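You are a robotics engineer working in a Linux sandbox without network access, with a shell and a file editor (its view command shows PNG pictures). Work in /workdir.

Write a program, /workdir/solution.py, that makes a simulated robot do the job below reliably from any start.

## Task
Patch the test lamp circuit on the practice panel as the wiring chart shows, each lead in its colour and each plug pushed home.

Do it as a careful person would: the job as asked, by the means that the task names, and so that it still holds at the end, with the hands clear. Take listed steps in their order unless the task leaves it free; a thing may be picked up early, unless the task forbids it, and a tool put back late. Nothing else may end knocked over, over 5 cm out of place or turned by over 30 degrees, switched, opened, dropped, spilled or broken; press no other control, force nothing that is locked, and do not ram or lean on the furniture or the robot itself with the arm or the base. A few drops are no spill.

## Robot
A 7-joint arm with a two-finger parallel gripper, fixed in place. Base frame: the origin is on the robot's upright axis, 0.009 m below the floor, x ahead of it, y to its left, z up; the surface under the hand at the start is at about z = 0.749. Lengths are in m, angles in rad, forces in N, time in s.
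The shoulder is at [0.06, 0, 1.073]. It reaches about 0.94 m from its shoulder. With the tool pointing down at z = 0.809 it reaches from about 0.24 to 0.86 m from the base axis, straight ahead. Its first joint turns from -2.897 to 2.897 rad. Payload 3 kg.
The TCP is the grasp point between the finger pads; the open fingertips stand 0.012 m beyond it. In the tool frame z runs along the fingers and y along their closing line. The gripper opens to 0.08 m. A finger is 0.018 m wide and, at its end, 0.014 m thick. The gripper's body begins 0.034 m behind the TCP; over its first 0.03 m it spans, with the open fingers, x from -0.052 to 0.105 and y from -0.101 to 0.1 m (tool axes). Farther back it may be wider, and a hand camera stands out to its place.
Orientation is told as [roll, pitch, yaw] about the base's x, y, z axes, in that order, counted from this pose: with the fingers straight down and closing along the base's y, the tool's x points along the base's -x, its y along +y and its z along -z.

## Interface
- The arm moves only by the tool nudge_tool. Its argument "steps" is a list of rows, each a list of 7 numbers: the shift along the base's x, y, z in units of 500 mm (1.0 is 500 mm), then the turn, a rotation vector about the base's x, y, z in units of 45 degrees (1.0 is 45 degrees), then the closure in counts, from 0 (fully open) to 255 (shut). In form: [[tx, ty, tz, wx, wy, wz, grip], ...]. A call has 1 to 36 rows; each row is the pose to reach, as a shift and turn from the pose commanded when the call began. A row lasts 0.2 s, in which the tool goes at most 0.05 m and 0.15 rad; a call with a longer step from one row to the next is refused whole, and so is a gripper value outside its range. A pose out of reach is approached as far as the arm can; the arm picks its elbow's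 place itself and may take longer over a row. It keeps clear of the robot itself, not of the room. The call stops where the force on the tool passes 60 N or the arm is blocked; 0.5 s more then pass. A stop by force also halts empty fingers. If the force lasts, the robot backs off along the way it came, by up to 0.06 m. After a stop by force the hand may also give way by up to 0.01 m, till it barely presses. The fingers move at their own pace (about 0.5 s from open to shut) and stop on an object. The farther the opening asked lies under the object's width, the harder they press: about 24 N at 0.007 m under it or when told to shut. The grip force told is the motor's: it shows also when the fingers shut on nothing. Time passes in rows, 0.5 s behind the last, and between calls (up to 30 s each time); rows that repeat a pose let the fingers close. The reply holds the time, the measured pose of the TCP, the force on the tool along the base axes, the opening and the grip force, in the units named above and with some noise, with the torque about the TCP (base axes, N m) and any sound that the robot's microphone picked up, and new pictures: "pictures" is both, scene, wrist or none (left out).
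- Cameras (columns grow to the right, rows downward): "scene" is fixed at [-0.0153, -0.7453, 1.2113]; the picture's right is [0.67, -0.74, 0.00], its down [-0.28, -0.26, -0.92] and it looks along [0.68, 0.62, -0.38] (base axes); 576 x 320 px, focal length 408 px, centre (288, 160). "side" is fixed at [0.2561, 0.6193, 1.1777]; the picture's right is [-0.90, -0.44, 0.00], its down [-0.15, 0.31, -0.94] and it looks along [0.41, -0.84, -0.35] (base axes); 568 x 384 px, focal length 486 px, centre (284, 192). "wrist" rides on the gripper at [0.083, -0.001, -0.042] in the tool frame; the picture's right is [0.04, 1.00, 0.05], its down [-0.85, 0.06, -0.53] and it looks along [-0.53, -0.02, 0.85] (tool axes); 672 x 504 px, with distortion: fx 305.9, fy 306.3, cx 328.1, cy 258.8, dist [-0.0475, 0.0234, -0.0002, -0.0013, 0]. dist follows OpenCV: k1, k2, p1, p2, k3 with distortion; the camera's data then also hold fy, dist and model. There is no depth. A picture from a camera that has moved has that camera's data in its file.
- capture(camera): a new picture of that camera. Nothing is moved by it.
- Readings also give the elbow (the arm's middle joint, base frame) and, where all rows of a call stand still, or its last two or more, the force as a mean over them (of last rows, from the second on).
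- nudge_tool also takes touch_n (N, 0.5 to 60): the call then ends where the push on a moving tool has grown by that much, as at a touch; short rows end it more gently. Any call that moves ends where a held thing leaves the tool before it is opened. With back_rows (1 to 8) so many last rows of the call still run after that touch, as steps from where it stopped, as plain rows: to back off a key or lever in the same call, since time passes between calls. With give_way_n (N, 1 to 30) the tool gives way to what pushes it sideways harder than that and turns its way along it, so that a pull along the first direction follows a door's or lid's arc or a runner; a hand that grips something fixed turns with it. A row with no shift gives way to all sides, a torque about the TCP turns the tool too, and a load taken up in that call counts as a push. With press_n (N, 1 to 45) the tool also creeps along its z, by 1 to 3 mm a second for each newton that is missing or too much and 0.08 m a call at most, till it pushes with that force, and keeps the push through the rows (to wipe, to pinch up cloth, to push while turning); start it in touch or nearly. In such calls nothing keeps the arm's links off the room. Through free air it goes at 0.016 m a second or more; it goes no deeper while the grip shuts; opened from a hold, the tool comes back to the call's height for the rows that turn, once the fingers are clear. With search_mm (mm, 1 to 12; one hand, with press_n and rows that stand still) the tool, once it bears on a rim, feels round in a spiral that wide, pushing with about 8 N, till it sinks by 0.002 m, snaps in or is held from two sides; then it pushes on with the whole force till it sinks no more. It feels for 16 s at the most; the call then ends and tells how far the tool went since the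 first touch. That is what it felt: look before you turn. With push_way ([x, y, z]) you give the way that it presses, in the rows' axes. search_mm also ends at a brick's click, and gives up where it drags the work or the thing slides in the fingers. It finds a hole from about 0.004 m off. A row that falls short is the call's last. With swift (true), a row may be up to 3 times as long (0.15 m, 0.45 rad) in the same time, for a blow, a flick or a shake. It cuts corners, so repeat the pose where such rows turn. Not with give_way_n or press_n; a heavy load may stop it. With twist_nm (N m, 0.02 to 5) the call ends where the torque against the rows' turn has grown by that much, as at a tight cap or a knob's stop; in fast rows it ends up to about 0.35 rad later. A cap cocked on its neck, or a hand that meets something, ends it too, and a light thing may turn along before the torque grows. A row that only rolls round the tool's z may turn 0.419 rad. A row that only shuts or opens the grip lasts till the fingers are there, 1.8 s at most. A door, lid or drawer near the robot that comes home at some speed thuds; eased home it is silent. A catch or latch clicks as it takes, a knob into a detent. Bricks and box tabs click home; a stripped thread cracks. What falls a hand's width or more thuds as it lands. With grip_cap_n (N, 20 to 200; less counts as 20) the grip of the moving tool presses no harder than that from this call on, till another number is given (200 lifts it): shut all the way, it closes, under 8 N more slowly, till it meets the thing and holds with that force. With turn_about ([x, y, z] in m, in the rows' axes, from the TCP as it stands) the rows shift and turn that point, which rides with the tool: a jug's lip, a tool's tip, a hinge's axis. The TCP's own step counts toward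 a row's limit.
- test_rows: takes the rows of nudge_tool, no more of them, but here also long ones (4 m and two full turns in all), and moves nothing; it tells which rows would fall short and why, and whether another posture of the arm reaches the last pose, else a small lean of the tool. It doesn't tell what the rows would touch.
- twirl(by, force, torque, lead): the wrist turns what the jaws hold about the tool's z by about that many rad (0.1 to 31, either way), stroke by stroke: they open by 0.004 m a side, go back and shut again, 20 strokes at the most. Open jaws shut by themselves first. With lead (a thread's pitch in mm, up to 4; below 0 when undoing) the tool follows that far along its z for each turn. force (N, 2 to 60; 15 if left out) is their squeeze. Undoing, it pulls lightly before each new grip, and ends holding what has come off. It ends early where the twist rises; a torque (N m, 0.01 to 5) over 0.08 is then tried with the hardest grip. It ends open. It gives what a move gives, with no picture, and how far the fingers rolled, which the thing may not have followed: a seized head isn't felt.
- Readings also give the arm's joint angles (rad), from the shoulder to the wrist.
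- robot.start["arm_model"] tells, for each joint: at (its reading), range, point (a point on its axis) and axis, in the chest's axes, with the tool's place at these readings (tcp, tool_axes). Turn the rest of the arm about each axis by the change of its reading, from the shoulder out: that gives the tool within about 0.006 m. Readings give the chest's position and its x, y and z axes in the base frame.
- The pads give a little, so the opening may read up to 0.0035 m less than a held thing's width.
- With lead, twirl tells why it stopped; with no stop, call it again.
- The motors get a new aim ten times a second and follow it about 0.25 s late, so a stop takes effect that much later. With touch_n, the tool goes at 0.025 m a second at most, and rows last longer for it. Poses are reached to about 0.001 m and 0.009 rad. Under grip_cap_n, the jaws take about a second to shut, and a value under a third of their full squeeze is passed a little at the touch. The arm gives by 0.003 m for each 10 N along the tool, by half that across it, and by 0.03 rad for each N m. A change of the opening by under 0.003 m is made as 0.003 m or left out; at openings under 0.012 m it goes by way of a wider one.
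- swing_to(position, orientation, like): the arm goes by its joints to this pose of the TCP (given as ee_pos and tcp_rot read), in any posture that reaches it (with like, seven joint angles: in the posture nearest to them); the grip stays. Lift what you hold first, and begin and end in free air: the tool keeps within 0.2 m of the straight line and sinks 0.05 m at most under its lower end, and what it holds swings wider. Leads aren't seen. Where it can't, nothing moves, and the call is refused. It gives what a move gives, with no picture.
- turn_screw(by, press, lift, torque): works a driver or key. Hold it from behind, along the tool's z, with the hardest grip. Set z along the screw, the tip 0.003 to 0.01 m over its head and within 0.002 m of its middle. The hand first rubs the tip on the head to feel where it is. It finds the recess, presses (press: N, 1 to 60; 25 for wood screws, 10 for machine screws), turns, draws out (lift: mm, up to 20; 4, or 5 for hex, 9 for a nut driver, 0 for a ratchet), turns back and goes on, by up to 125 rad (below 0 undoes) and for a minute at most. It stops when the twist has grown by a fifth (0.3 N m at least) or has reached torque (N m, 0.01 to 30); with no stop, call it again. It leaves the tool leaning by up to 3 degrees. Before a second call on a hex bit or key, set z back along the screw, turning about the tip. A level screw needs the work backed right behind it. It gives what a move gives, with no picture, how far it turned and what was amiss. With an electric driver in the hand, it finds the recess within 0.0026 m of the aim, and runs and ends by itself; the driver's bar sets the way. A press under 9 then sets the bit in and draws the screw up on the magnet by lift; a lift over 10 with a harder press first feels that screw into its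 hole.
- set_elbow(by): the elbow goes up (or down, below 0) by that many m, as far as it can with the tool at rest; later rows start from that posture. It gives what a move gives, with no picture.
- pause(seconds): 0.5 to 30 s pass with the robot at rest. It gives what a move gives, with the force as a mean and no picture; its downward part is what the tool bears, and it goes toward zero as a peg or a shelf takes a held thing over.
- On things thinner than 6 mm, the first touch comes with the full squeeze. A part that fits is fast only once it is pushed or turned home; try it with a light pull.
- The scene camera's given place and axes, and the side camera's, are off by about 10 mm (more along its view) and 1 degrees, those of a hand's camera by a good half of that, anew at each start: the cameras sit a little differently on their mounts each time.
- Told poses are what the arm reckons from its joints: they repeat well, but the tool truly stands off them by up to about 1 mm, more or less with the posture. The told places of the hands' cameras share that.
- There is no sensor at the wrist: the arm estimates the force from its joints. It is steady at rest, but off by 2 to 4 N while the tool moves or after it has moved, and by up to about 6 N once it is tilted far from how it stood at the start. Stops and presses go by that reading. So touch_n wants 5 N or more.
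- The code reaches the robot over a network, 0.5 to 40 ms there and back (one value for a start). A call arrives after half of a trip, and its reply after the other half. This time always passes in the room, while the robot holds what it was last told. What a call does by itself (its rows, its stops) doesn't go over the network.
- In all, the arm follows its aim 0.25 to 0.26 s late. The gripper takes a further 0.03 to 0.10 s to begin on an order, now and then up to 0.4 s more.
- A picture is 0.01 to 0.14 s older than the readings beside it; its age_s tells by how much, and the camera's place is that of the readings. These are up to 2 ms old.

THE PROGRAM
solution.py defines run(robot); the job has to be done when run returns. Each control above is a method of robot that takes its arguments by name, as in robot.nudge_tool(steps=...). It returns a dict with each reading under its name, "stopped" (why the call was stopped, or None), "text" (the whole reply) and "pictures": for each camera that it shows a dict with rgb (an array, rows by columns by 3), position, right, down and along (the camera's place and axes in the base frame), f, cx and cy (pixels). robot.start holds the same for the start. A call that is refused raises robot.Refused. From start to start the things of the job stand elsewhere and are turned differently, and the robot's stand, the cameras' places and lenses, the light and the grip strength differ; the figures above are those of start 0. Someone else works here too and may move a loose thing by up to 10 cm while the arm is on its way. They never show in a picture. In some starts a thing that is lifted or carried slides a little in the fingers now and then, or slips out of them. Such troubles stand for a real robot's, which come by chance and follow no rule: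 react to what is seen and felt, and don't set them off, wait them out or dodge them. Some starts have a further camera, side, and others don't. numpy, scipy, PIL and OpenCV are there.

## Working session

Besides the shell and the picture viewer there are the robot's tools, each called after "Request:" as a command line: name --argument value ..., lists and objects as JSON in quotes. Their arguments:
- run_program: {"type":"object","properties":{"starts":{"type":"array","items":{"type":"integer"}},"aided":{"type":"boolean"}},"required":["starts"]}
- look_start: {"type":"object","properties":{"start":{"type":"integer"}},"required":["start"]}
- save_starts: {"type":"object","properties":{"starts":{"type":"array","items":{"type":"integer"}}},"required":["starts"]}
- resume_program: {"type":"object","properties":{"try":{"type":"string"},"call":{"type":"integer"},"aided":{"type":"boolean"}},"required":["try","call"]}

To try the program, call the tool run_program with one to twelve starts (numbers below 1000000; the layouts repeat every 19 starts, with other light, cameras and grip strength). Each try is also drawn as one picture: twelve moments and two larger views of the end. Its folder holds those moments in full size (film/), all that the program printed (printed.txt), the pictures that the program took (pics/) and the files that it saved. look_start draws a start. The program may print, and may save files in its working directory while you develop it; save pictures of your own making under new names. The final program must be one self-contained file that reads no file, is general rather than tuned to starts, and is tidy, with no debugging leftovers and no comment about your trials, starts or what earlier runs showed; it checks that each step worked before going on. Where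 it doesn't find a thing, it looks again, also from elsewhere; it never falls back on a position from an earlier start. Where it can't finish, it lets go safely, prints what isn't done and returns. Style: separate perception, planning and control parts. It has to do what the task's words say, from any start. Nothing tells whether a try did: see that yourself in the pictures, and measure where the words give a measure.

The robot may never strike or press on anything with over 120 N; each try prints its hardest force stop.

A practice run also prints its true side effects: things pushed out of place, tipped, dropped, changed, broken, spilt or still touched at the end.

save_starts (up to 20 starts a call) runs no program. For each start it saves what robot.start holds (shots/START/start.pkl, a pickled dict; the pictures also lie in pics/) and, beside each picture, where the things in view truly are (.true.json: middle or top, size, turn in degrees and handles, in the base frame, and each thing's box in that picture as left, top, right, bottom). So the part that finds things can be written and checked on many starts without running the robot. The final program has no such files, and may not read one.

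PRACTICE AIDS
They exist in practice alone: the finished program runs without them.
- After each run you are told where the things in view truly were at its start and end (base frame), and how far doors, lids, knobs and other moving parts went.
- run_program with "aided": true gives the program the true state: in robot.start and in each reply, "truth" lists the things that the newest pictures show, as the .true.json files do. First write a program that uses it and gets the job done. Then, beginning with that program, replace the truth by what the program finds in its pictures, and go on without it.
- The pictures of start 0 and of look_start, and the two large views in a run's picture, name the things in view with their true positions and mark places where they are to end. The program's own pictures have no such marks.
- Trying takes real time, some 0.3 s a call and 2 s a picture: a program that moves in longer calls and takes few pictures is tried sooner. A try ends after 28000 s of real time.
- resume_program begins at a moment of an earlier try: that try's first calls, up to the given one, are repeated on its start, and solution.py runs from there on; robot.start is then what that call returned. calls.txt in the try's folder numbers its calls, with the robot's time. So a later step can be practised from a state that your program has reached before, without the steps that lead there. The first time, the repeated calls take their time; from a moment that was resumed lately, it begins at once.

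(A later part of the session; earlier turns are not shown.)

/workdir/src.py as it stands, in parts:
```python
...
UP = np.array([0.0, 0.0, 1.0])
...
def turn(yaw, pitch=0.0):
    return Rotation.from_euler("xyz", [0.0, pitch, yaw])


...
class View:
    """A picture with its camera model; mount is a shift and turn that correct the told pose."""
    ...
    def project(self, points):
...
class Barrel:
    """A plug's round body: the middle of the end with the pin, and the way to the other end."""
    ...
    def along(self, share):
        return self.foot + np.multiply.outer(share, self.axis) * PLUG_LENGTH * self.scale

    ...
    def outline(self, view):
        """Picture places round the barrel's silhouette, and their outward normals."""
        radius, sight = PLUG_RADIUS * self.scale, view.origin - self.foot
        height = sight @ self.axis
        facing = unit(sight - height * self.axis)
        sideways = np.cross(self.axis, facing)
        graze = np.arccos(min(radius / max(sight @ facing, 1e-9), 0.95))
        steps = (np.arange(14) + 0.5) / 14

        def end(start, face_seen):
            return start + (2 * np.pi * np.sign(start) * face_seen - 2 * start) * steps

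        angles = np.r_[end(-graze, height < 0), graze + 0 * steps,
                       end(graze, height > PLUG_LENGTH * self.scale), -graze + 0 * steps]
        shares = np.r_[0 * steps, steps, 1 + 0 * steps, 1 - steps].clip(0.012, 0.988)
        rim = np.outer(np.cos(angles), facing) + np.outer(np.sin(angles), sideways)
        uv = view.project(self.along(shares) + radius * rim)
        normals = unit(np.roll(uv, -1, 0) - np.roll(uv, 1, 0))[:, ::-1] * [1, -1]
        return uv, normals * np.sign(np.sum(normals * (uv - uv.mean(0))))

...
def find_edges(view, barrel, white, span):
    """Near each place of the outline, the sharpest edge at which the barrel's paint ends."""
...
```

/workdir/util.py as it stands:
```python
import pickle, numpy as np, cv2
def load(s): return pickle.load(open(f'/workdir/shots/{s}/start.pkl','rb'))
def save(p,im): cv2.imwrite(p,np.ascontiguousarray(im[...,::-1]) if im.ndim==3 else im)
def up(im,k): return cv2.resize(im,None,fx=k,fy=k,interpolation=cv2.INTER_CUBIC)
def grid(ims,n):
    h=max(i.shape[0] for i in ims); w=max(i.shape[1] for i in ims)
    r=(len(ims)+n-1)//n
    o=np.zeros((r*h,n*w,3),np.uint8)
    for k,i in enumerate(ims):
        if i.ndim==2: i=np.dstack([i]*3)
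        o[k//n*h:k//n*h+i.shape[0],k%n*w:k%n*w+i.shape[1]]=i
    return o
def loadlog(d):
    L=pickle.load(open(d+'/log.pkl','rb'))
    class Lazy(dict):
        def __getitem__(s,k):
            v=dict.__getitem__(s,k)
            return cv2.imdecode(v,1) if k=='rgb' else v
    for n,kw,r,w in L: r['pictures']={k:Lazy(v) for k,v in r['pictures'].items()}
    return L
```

View /workdir/v/a.png

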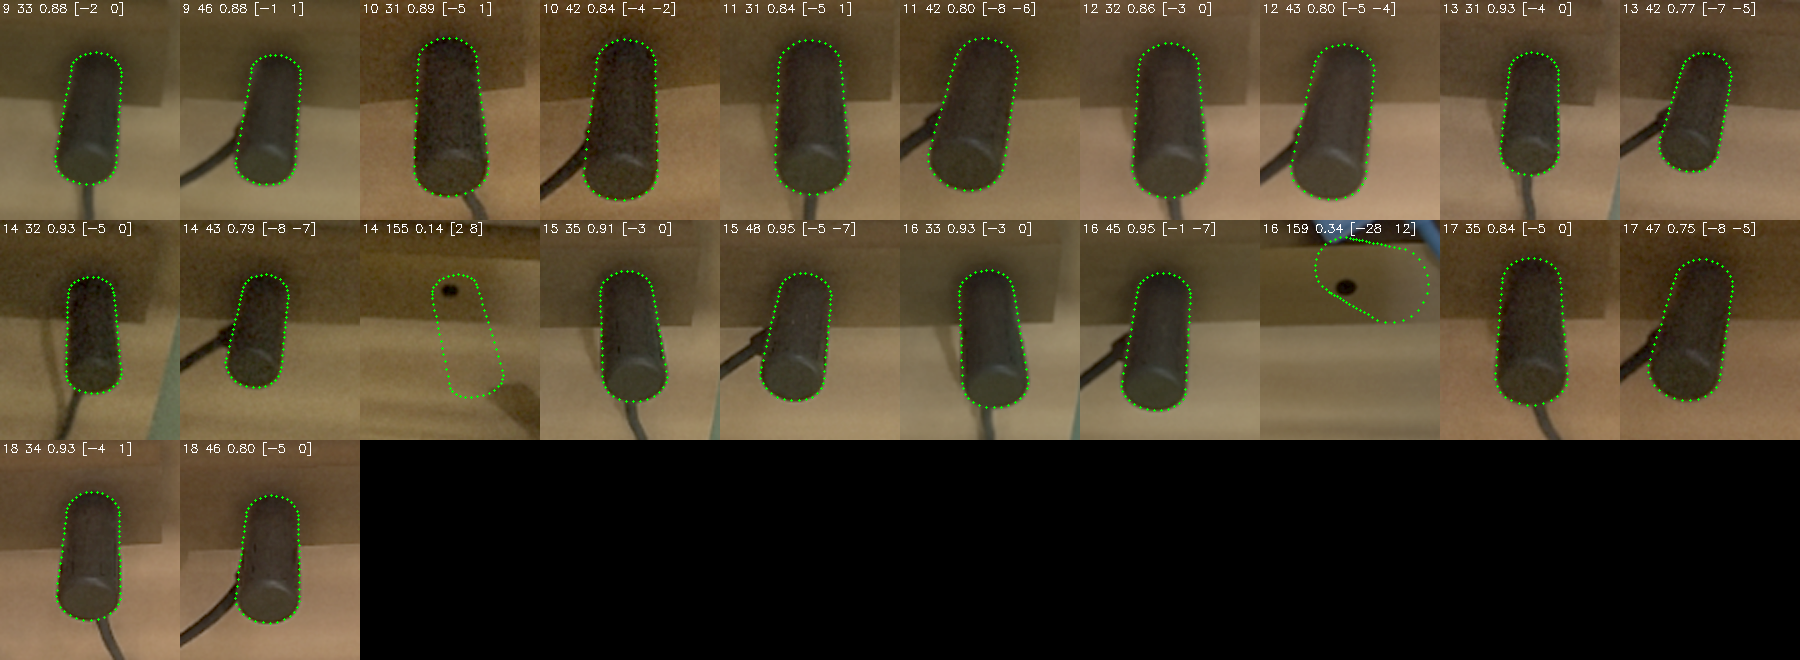

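```bash
cd /workdir; cat > t10.py <<'E'
from t7 import *
S=pickle.load(open('v/S.pkl','rb'))
def V(p,m): return View(dict(p,rgb=cv2.imdecode(p['rgb'],1)),m)
np.set_printoptions(precision=2)
for col in ('red','yel','blu'):
  for kind in ('pre','held'):
    R=[]
    for x in S:
        if not x['t'] or x['t']['tilt']>0 or x['t']['name'][:3]!=col or not x['th'] or x['th']['tilt']>0: continue
        s=x['F'].scale; v=V(x[kind],x['m']); h=x['h']-UP*.001
        if kind=='held': h=h+np.array(x['ee'])-x['gz']
        b=Barrel(h,UP,s); uv0,_=b.outline(v); uv,n,c=find_edges(v,b,x['w'],.002)
        pm=v.focal[0]/np.linalg.norm(b.along(.5)-v.origin)
        R.append(np.where(c,np.sum((uv-uv0)*n,1)/pm*1e3,np.nan))
    R=np.nanmedian(R,0).reshape(4,14)
    print(col,kind); print(' foot',((R[0]+R[0][::-1])/2)[:7]); print(' side',(R[1]+R[3][::-1])/2); print(' top',((R[2]+R[2][::-1])/2)[:7])
L=loadlog('runs/005_start16'); ims=[]
for i in (146,148,159):
    ims.append(L[i][2]['pictures']['wrist']['rgb'][100:400,200:500])
x=[x for x in S if x['s']==12][0]; ims.append(V(x['held'],x['m']).rgb[204:,180:480])
save('v/a.png',(255*(up(grid(ims,2),3)/255)**.7).astype(np.uint8))
E
python3 t10.py 2>/dev/null
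```

```text
red pre
 foot [-0.4  -0.52 -0.72 -0.78 -0.83 -1.03 -1.14]
 side [-0.05  0.12  0.12  0.12  0.16 -0.1  -0.34 -0.26 -0.06  0.11  0.12  0.   -0.07 -0.26]
 top [-0.43 -0.55 -0.4  -0.45 -0.32 -0.15 -0.1 ]
red held
 foot [-1.04 -1.05 -0.95 -0.7  -0.86 -0.88 -0.88]
 side [-0.67 -0.53 -0.48 -0.4  -0.34 -0.38 -0.35 -0.5  -0.02 -0.19 -0.43 -0.65 -0.74 -0.77]
 top [-0.81 -0.37 -0.18 -0.09  0.    0.    0.  ]
yel pre
 foot [-0.4  -0.63 -0.79 -0.93 -0.84 -0.89 -0.87]
 side [ 0.    0.11  0.12  0.12  0.03  0.03 -0.1  -0.11  0.09  0.19  0.1   0.03  0.04 -0.11]
 top [-0.4  -0.48 -0.48 -0.45 -0.23 -0.11 -0.19]
yel held
 foot [-0.83 -0.85 -0.9  -0.75 -0.76 -0.67 -0.79]
 side [-0.33 -0.33 -0.36 -0.36 -0.36 -0.41 -0.47 -0.85 -0.91 -0.9  -1.12 -1.11 -0.96 -0.92]
 top [-0.69 -0.46 -0.31 -0.18 -0.13 -0.04  0.04]
blu pre
 foot [-0.48 -0.55 -0.68 -0.73 -0.73 -0.72 -0.63]
 side [-0.    0.01  0.11  0.11  0.1  -0.21 -0.31 -0.12  0.01  0.11  0.12  0.12  0.11 -0.1 ]
 top [-0.29 -0.56 -0.5  -0.45 -0.4  -0.34 -0.39]
blu held
 foot [-0.72 -0.85 -0.9  -0.9  -0.79 -0.75 -0.74]
 side [-0.35 -0.18 -0.16 -0.13 -0.11 -0.19 -0.46 -0.99 -0.79 -0.74 -0.59 -1.03 -1.04 -1.04]
 top [-0.79 -0.34 -0.13  0.    0.    0.    0.15]
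```

View /workdir/v/a.png

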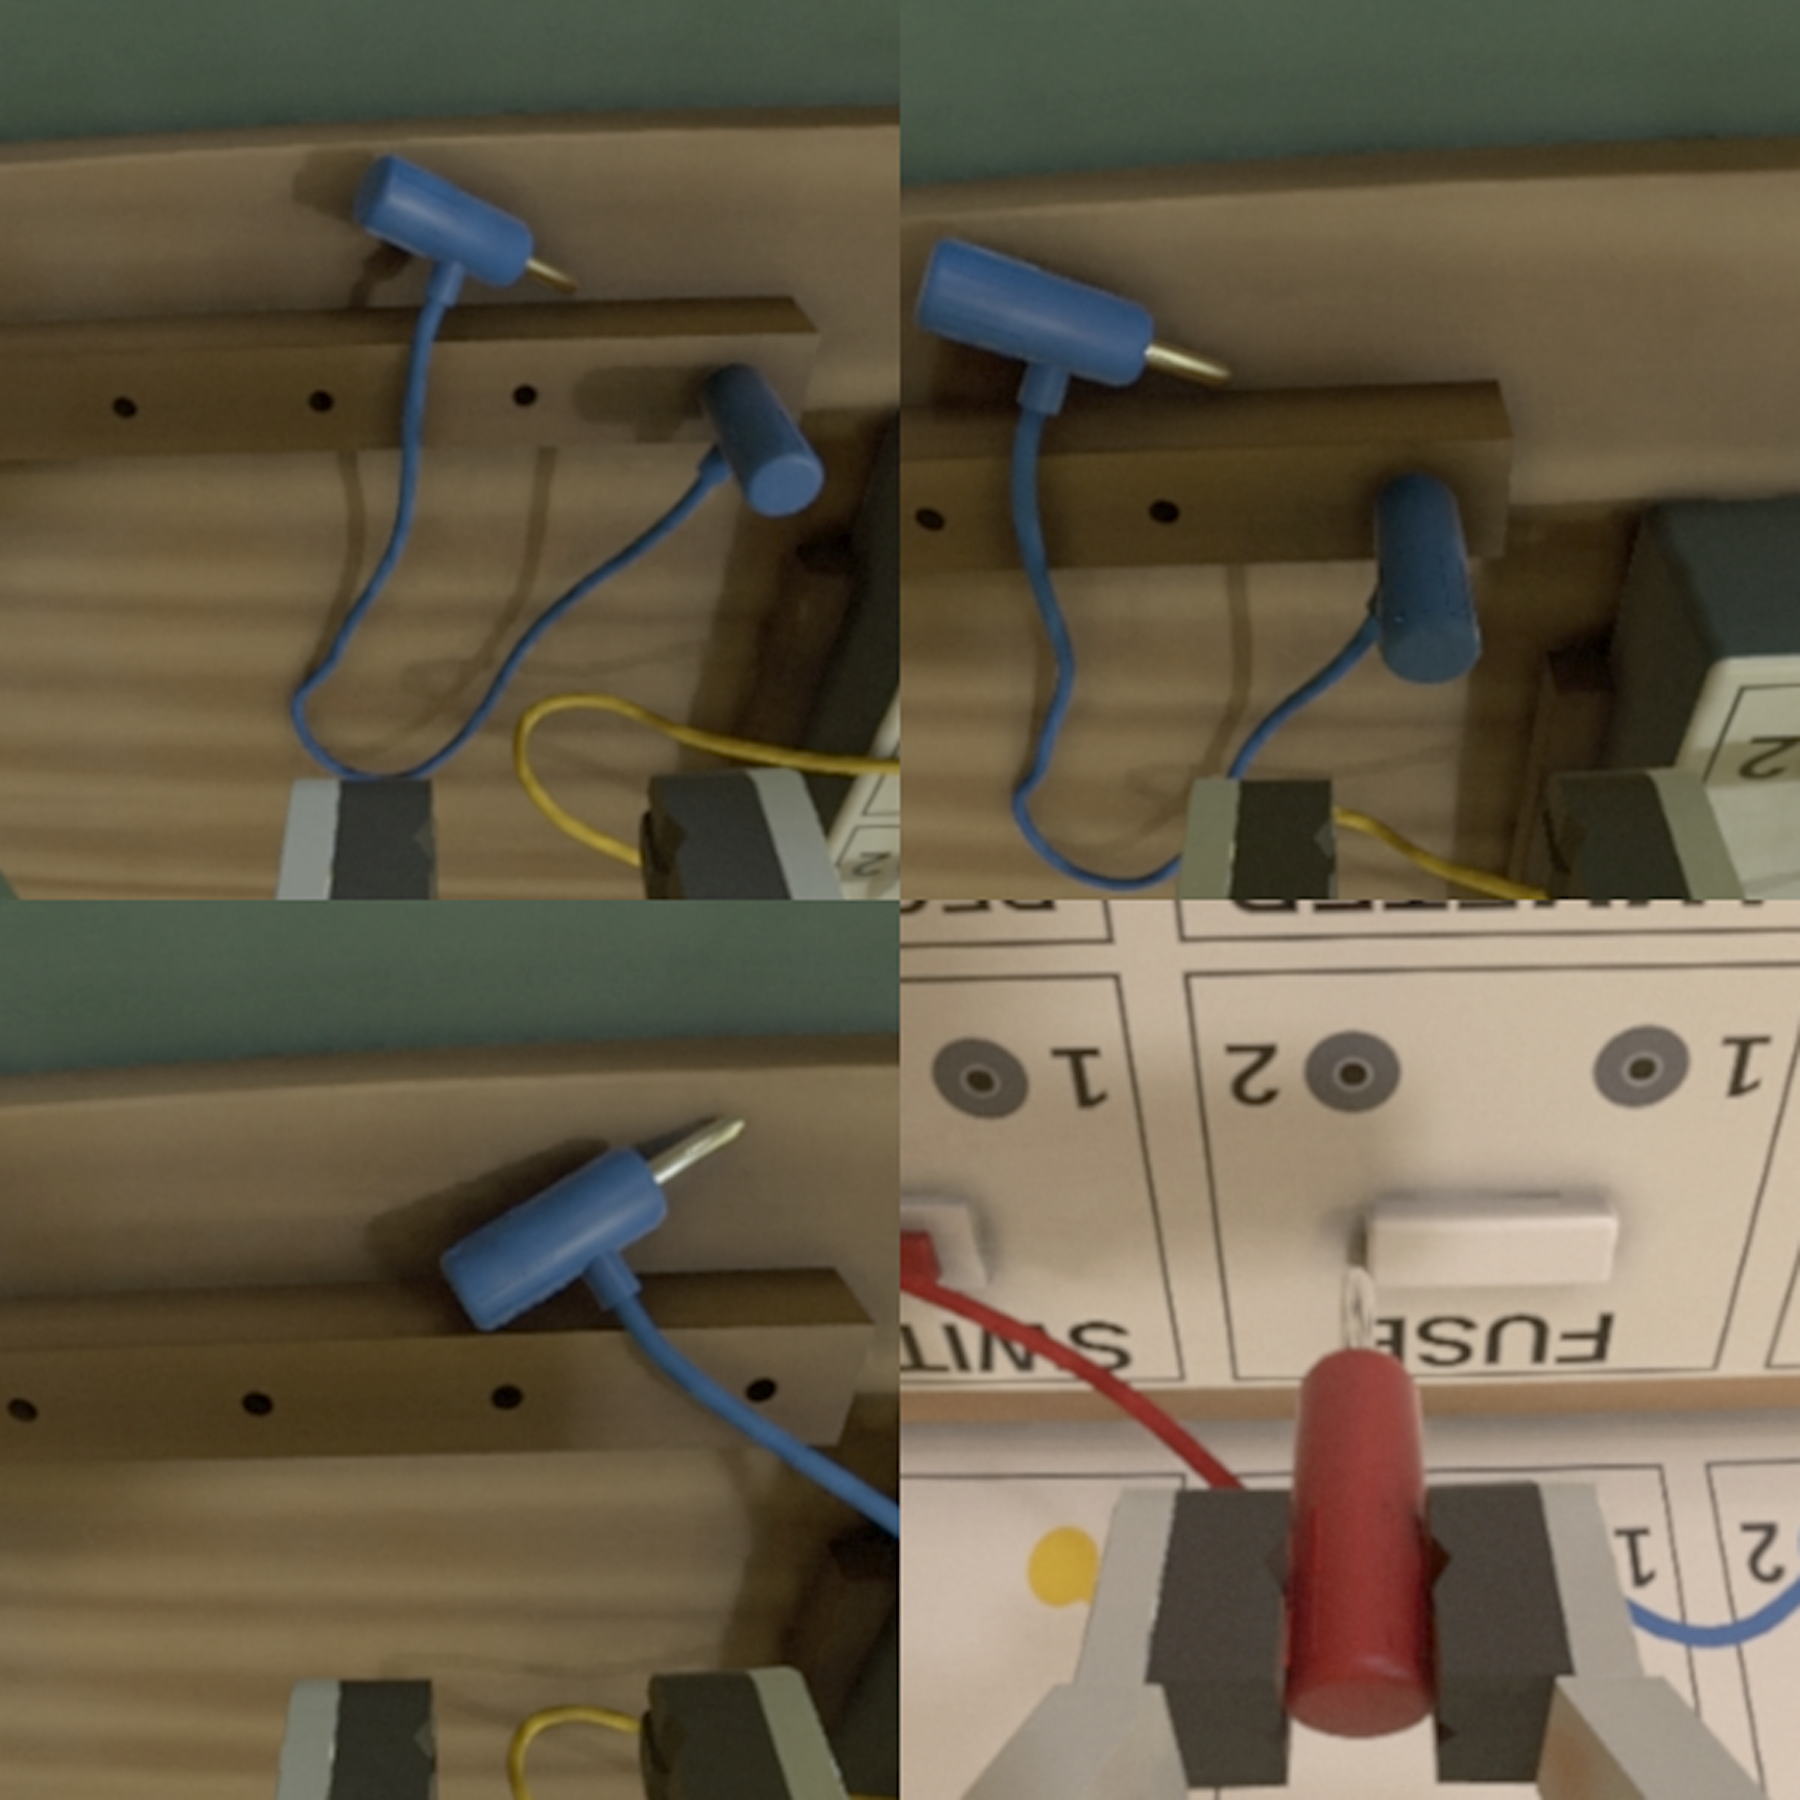

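```bash
cd /workdir; python3 - <<'E'
import re
p='parts/p2_plug.py'; t=open(p).read()
t=t.replace("""        shares = np.r_[0 * steps, steps, 1 + 0 * steps, 1 - steps].clip(0.012, 0.988)
        rim = np.outer(np.cos(angles), facing) + np.outer(np.sin(angles), sideways)
        uv = view.project(self.along(shares) + radius * rim)
""","""        shares = np.r_[0.019 + 0 * steps, steps, 0.991 + 0 * steps, 1 - steps]
        rounded = np.repeat([0.91, 1.0, 0.955, 1.0], len(steps))[:, None]
        rim = np.outer(np.cos(angles), facing) + np.outer(np.sin(angles), sideways)
        uv = view.project(self.along(shares) + radius * rounded * rim)
""")
open(p,'w').write(t)
E
cat parts/p[0-4]*.py > src.py; python3 t9.py | head -32; python3 - <<'E'
from t7 import *
S=pickle.load(open('v/S.pkl','rb'))
for s in range(9,19):
    print(s,' '.join(f"{x['t']['tilt'] if x['t'] else '?'}>{x['th']['tilt']}({d[0]:.0f},{d[2]:.0f})" for x in S if x['s']==s and x['th'] for d in [turn(-x['F'].yaw).apply(np.array(x['th']['centre'])-x['ee'])*1e3]))
E
ls runs/005_start12/film | head -30
```

```text
9 84 red  red 0.96 tilt [-1.4  0.1] 0 err [0.8 0.3 0.6] foot [ 0.8 -0.3  0.1]
9 144 blue blue 0.98 tilt [-1.2 -0.2] 0 err [0.6 1.  0.6] foot [ 1.  -0.2  0. ]
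9 156 blue blue 0.93 tilt [-9.3  6.4] 9 err [-1.   1.1  2.3] foot [-1.2  0.6  2.9]
10 20 red  red 0.95 tilt [-1.7  0.2] 0 err [ 0.6 -0.6 -0.1] foot [ 1.1  0.4 -0. ]
10 66 yell yellow 0.96 tilt [-3.2  4.1] 4 err [-1.1 -0.9  1.4] foot [0.2 0.  1.5]
10 112 yell yellow 0.96 tilt [-2.7 -0.2] 0 err [-0.2 -0.5  0. ] foot [ 0.3 -1.   0.1]
10 154 blue blue 0.93 tilt [-9.1 -3.2] 8 err [-0.6 -0.8  1.5] foot [-1.2 -0.3  1.6]
11 20 red  red 0.84 tilt [-1.8 -0.1] 0 err [-0.3 -0.1  0.1] foot [ 0.5  0.9 -0. ]
11 64 yell yellow 0.91 tilt [-7.3  6.4] 8 err [-1.1 -0.1  1.2] foot [-1.1  0.9  2.1]
11 86 red  red 0.93 tilt [ 1.2 -0.2] 3 err [-0.3 -0.4  0.2] foot [ 0.8 -0.6 -0. ]
11 110 yell yellow 0.91 tilt [-8.5  5.5] 9 err [-0.4  0.1  0.3] foot [-1.3  0.6  1.2]
11 131 blue blue 0.95 tilt [-7.5 -5.7] 9 err [-0.7  0.2 -0.4] foot [-0.9 -0.7  0.6]
11 141 blue blue 0.91 tilt [-9.2  1.7] 7 err [-1.1  0.4  0.5] foot [-1.1  0.9  1.4]
11 154 blue blue 0.93 tilt [-7.7  0.1] 6 err [-0.4  0.7  0.3] foot [-1.   1.   1.2]
12 65 yell yellow 0.95 tilt [-3.5  1.5] 2 err [-0.6  0.   2.4] foot [0.2 0.7 1.8]
12 76 red  red 1.0 tilt [-0.9  0. ] 0 err [1.2 0.5 0.6] foot [0.7 0.2 0. ]
12 88 red  red 0.98 tilt [-0.3 -6.7] 7 err [ 1.4  0.4 -0.2] foot [ 0.5 -1.3  0.2]
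12 100 yell yellow 0.96 tilt [-1.2  0. ] 0 err [1.5 0.7 0.8] foot [ 0.1 -0.2  0.1]
12 111 yell yellow 0.96 tilt [-0.1 -6.8] 7 err [0.7 0.5 0.6] foot [-0.1 -1.   1.1]
12 132 blue blue 0.98 tilt [-1.4 -0.2] 0 err [0.1 0.1 0.7] foot [ 0.2 -0.5  0. ]
12 143 blue blue 0.98 tilt [-8.3  6.9] 10 err [-0.4  0.1  1.7] foot [-1.2  0.9  2.2]
13 20 red  red 0.91 tilt [-1.9  0.2] 0 err [-0.5 -0.1  0. ] foot [0.9 0.1 0.1]
13 64 yell yellow 0.91 tilt [-6.5  6.2] 8 err [-1.7  0.2  0.9] foot [-0.9  0.6  2. ]
13 109 yell yellow 0.93 tilt [-9.2  5. ] 9 err [-1.5  0.2  1.4] foot [-1.3  0.4  2.6]
13 131 blue blue 0.89 tilt [-3.5 -1.7] 2 err [-0.3  0.2  0.1] foot [-0.3 -0.3  0.2]
13 141 blue blue 0.96 tilt [-8.7  1.4] 7 err [-1.3  0.1  0.6] foot [-1.2  0.3  1.7]
13 153 blue blue 0.95 tilt [7.2 3.9] 8 err [ 0.1 -0.1 -1.9] foot [1.4 0.6 0.3]
14 20 red  red 0.86 tilt [-2.1 -0.2] 0 err [-0.9  0.3  0.2] foot [0.6 0.2 0.1]
14 65 yell yellow 0.93 tilt [-8.   6.2] 9 err [-1.1 -0.5  1. ] foot [-1.   0.4  1.9]
14 88 red  red 0.93 tilt [-1.9 -0.9] 0 err [-0.3  0.5  0.1] foot [ 1.3 -0.5 -0. ]
14 100 yell yellow 1.0 tilt [-1.1 -0.7] 0 err [-0.4 -0.1  0.1] foot [ 0.1 -0.  -0. ]
14 111 yell yellow 0.93 tilt [-9.8  4.3] 9 err [-1.5  0.1  0.9] foot [-1.3  0.5  1.9]
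9 0>0(1,-20) 0>0(0,-20) 0>1(-1,-20) 0>0(1,-21) 0>0(-0,-21) 0>0(0,-20) 0>0(0,-20) 0>0(-0,-20) 0>0(-1,-20) 0>0(-1,-19) 9>6(-1,-19)
10 0>0(-0,-19) 0>0(-0,-19) 0>0(1,-19) 4>0(1,-19) 0>1(-1,-19) 0>0(-0,-19) 0>0(-0,-19) 0>0(0,-19) 0>0(0,-19) 0>0(0,-19) 0>1(0,-20) 8>1(-1,-20)
11 0>0(-0,-20) 0>1(0,-20) 0>0(0,-20) 8>3(-0,-20) 0>0(0,-21) 3>3(1,-20) 0>0(-0,-20) 9>6(-2,-21) 0>1(-0,-20) 9>7(-2,-20) 7>7(-2,-20) 6>5(-1,-20)
12 0>2(-1,-20) 0>0(-1,-20) 0>0(-1,-21) 2>1(0,-21) 0>1(-1,-21) 7>1(-1,-21) 0>1(-1,-20) 7>1(-2,-21) 0>0(-2,-21) 0>0(-1,-21) 10>6(-2,-21)
13 0>0(1,-19) 0>0(1,-19) 0>0(0,-19) 8>3(-0,-19) 0>0(1,-19) 0>0(1,-19) 0>0(1,-19) 9>6(-0,-20) 0>0(-0,-19) 2>2(-0,-19) 7>6(-2,-20) 8>7(2,-17)
14 0>0(0,-19) 0>0(1,-19) 0>0(-1,-19) 9>4(-1,-19) 0>0(0,-19) 0>1(1,-19) 0>0(0,-19) 9>6(-1,-18) 0>0(-1,-19) 10>6(-2,-18) 7>7(-1,-18)
15 0>0(-1,-21) 0>0(1,-21) 0>0(-1,-21) 8>2(0,-21) 0>0(-1,-21) 0>1(1,-21) 0>0(0,-21) 10>7(-1,-20) 0>0(-0,-21) 1>1(-1,-20) 10>6(-2,-20) 10>6(-1,-20)
16 0>0(1,-20) 1>1(1,-21) 0>0(-0,-21) 5>1(2,-22) 0>2(0,-21) 0>1(2,-21) 0>0(-0,-20) 9>6(-1,-20) 0>0(1,-20) 0>3(-1,-20) 0>0(0,-20)
17 0>1(0,-19) 0>0(1,-19) 0>0(0,-19) 8>4(0,-18) 0>0(-1,-19) 8>3(-0,-19) 0>0(0,-19) 10>5(-1,-19) 0>0(0,-19) 1>1(-1,-20) 7>1(1,-19)
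18 0>0(0,-18) 0>0(-0,-20) 0>0(0,-19) 0>0(1,-19) 0>0(0,-19) 0>1(1,-19) 0>1(1,-20) 1>1(-0,-19) 0>0(-0,-20) 0>0(0,-19) 0>0(-0,-19) 0>1(0,-19)
00_0s.png
01_18s.png
02_37s.png
03_57s.png
04_76s.png
05_94s.png
06_122s.png
07_145s.png
08_174s.png
09_206s.png
10_243s.png
11_279s.png
```

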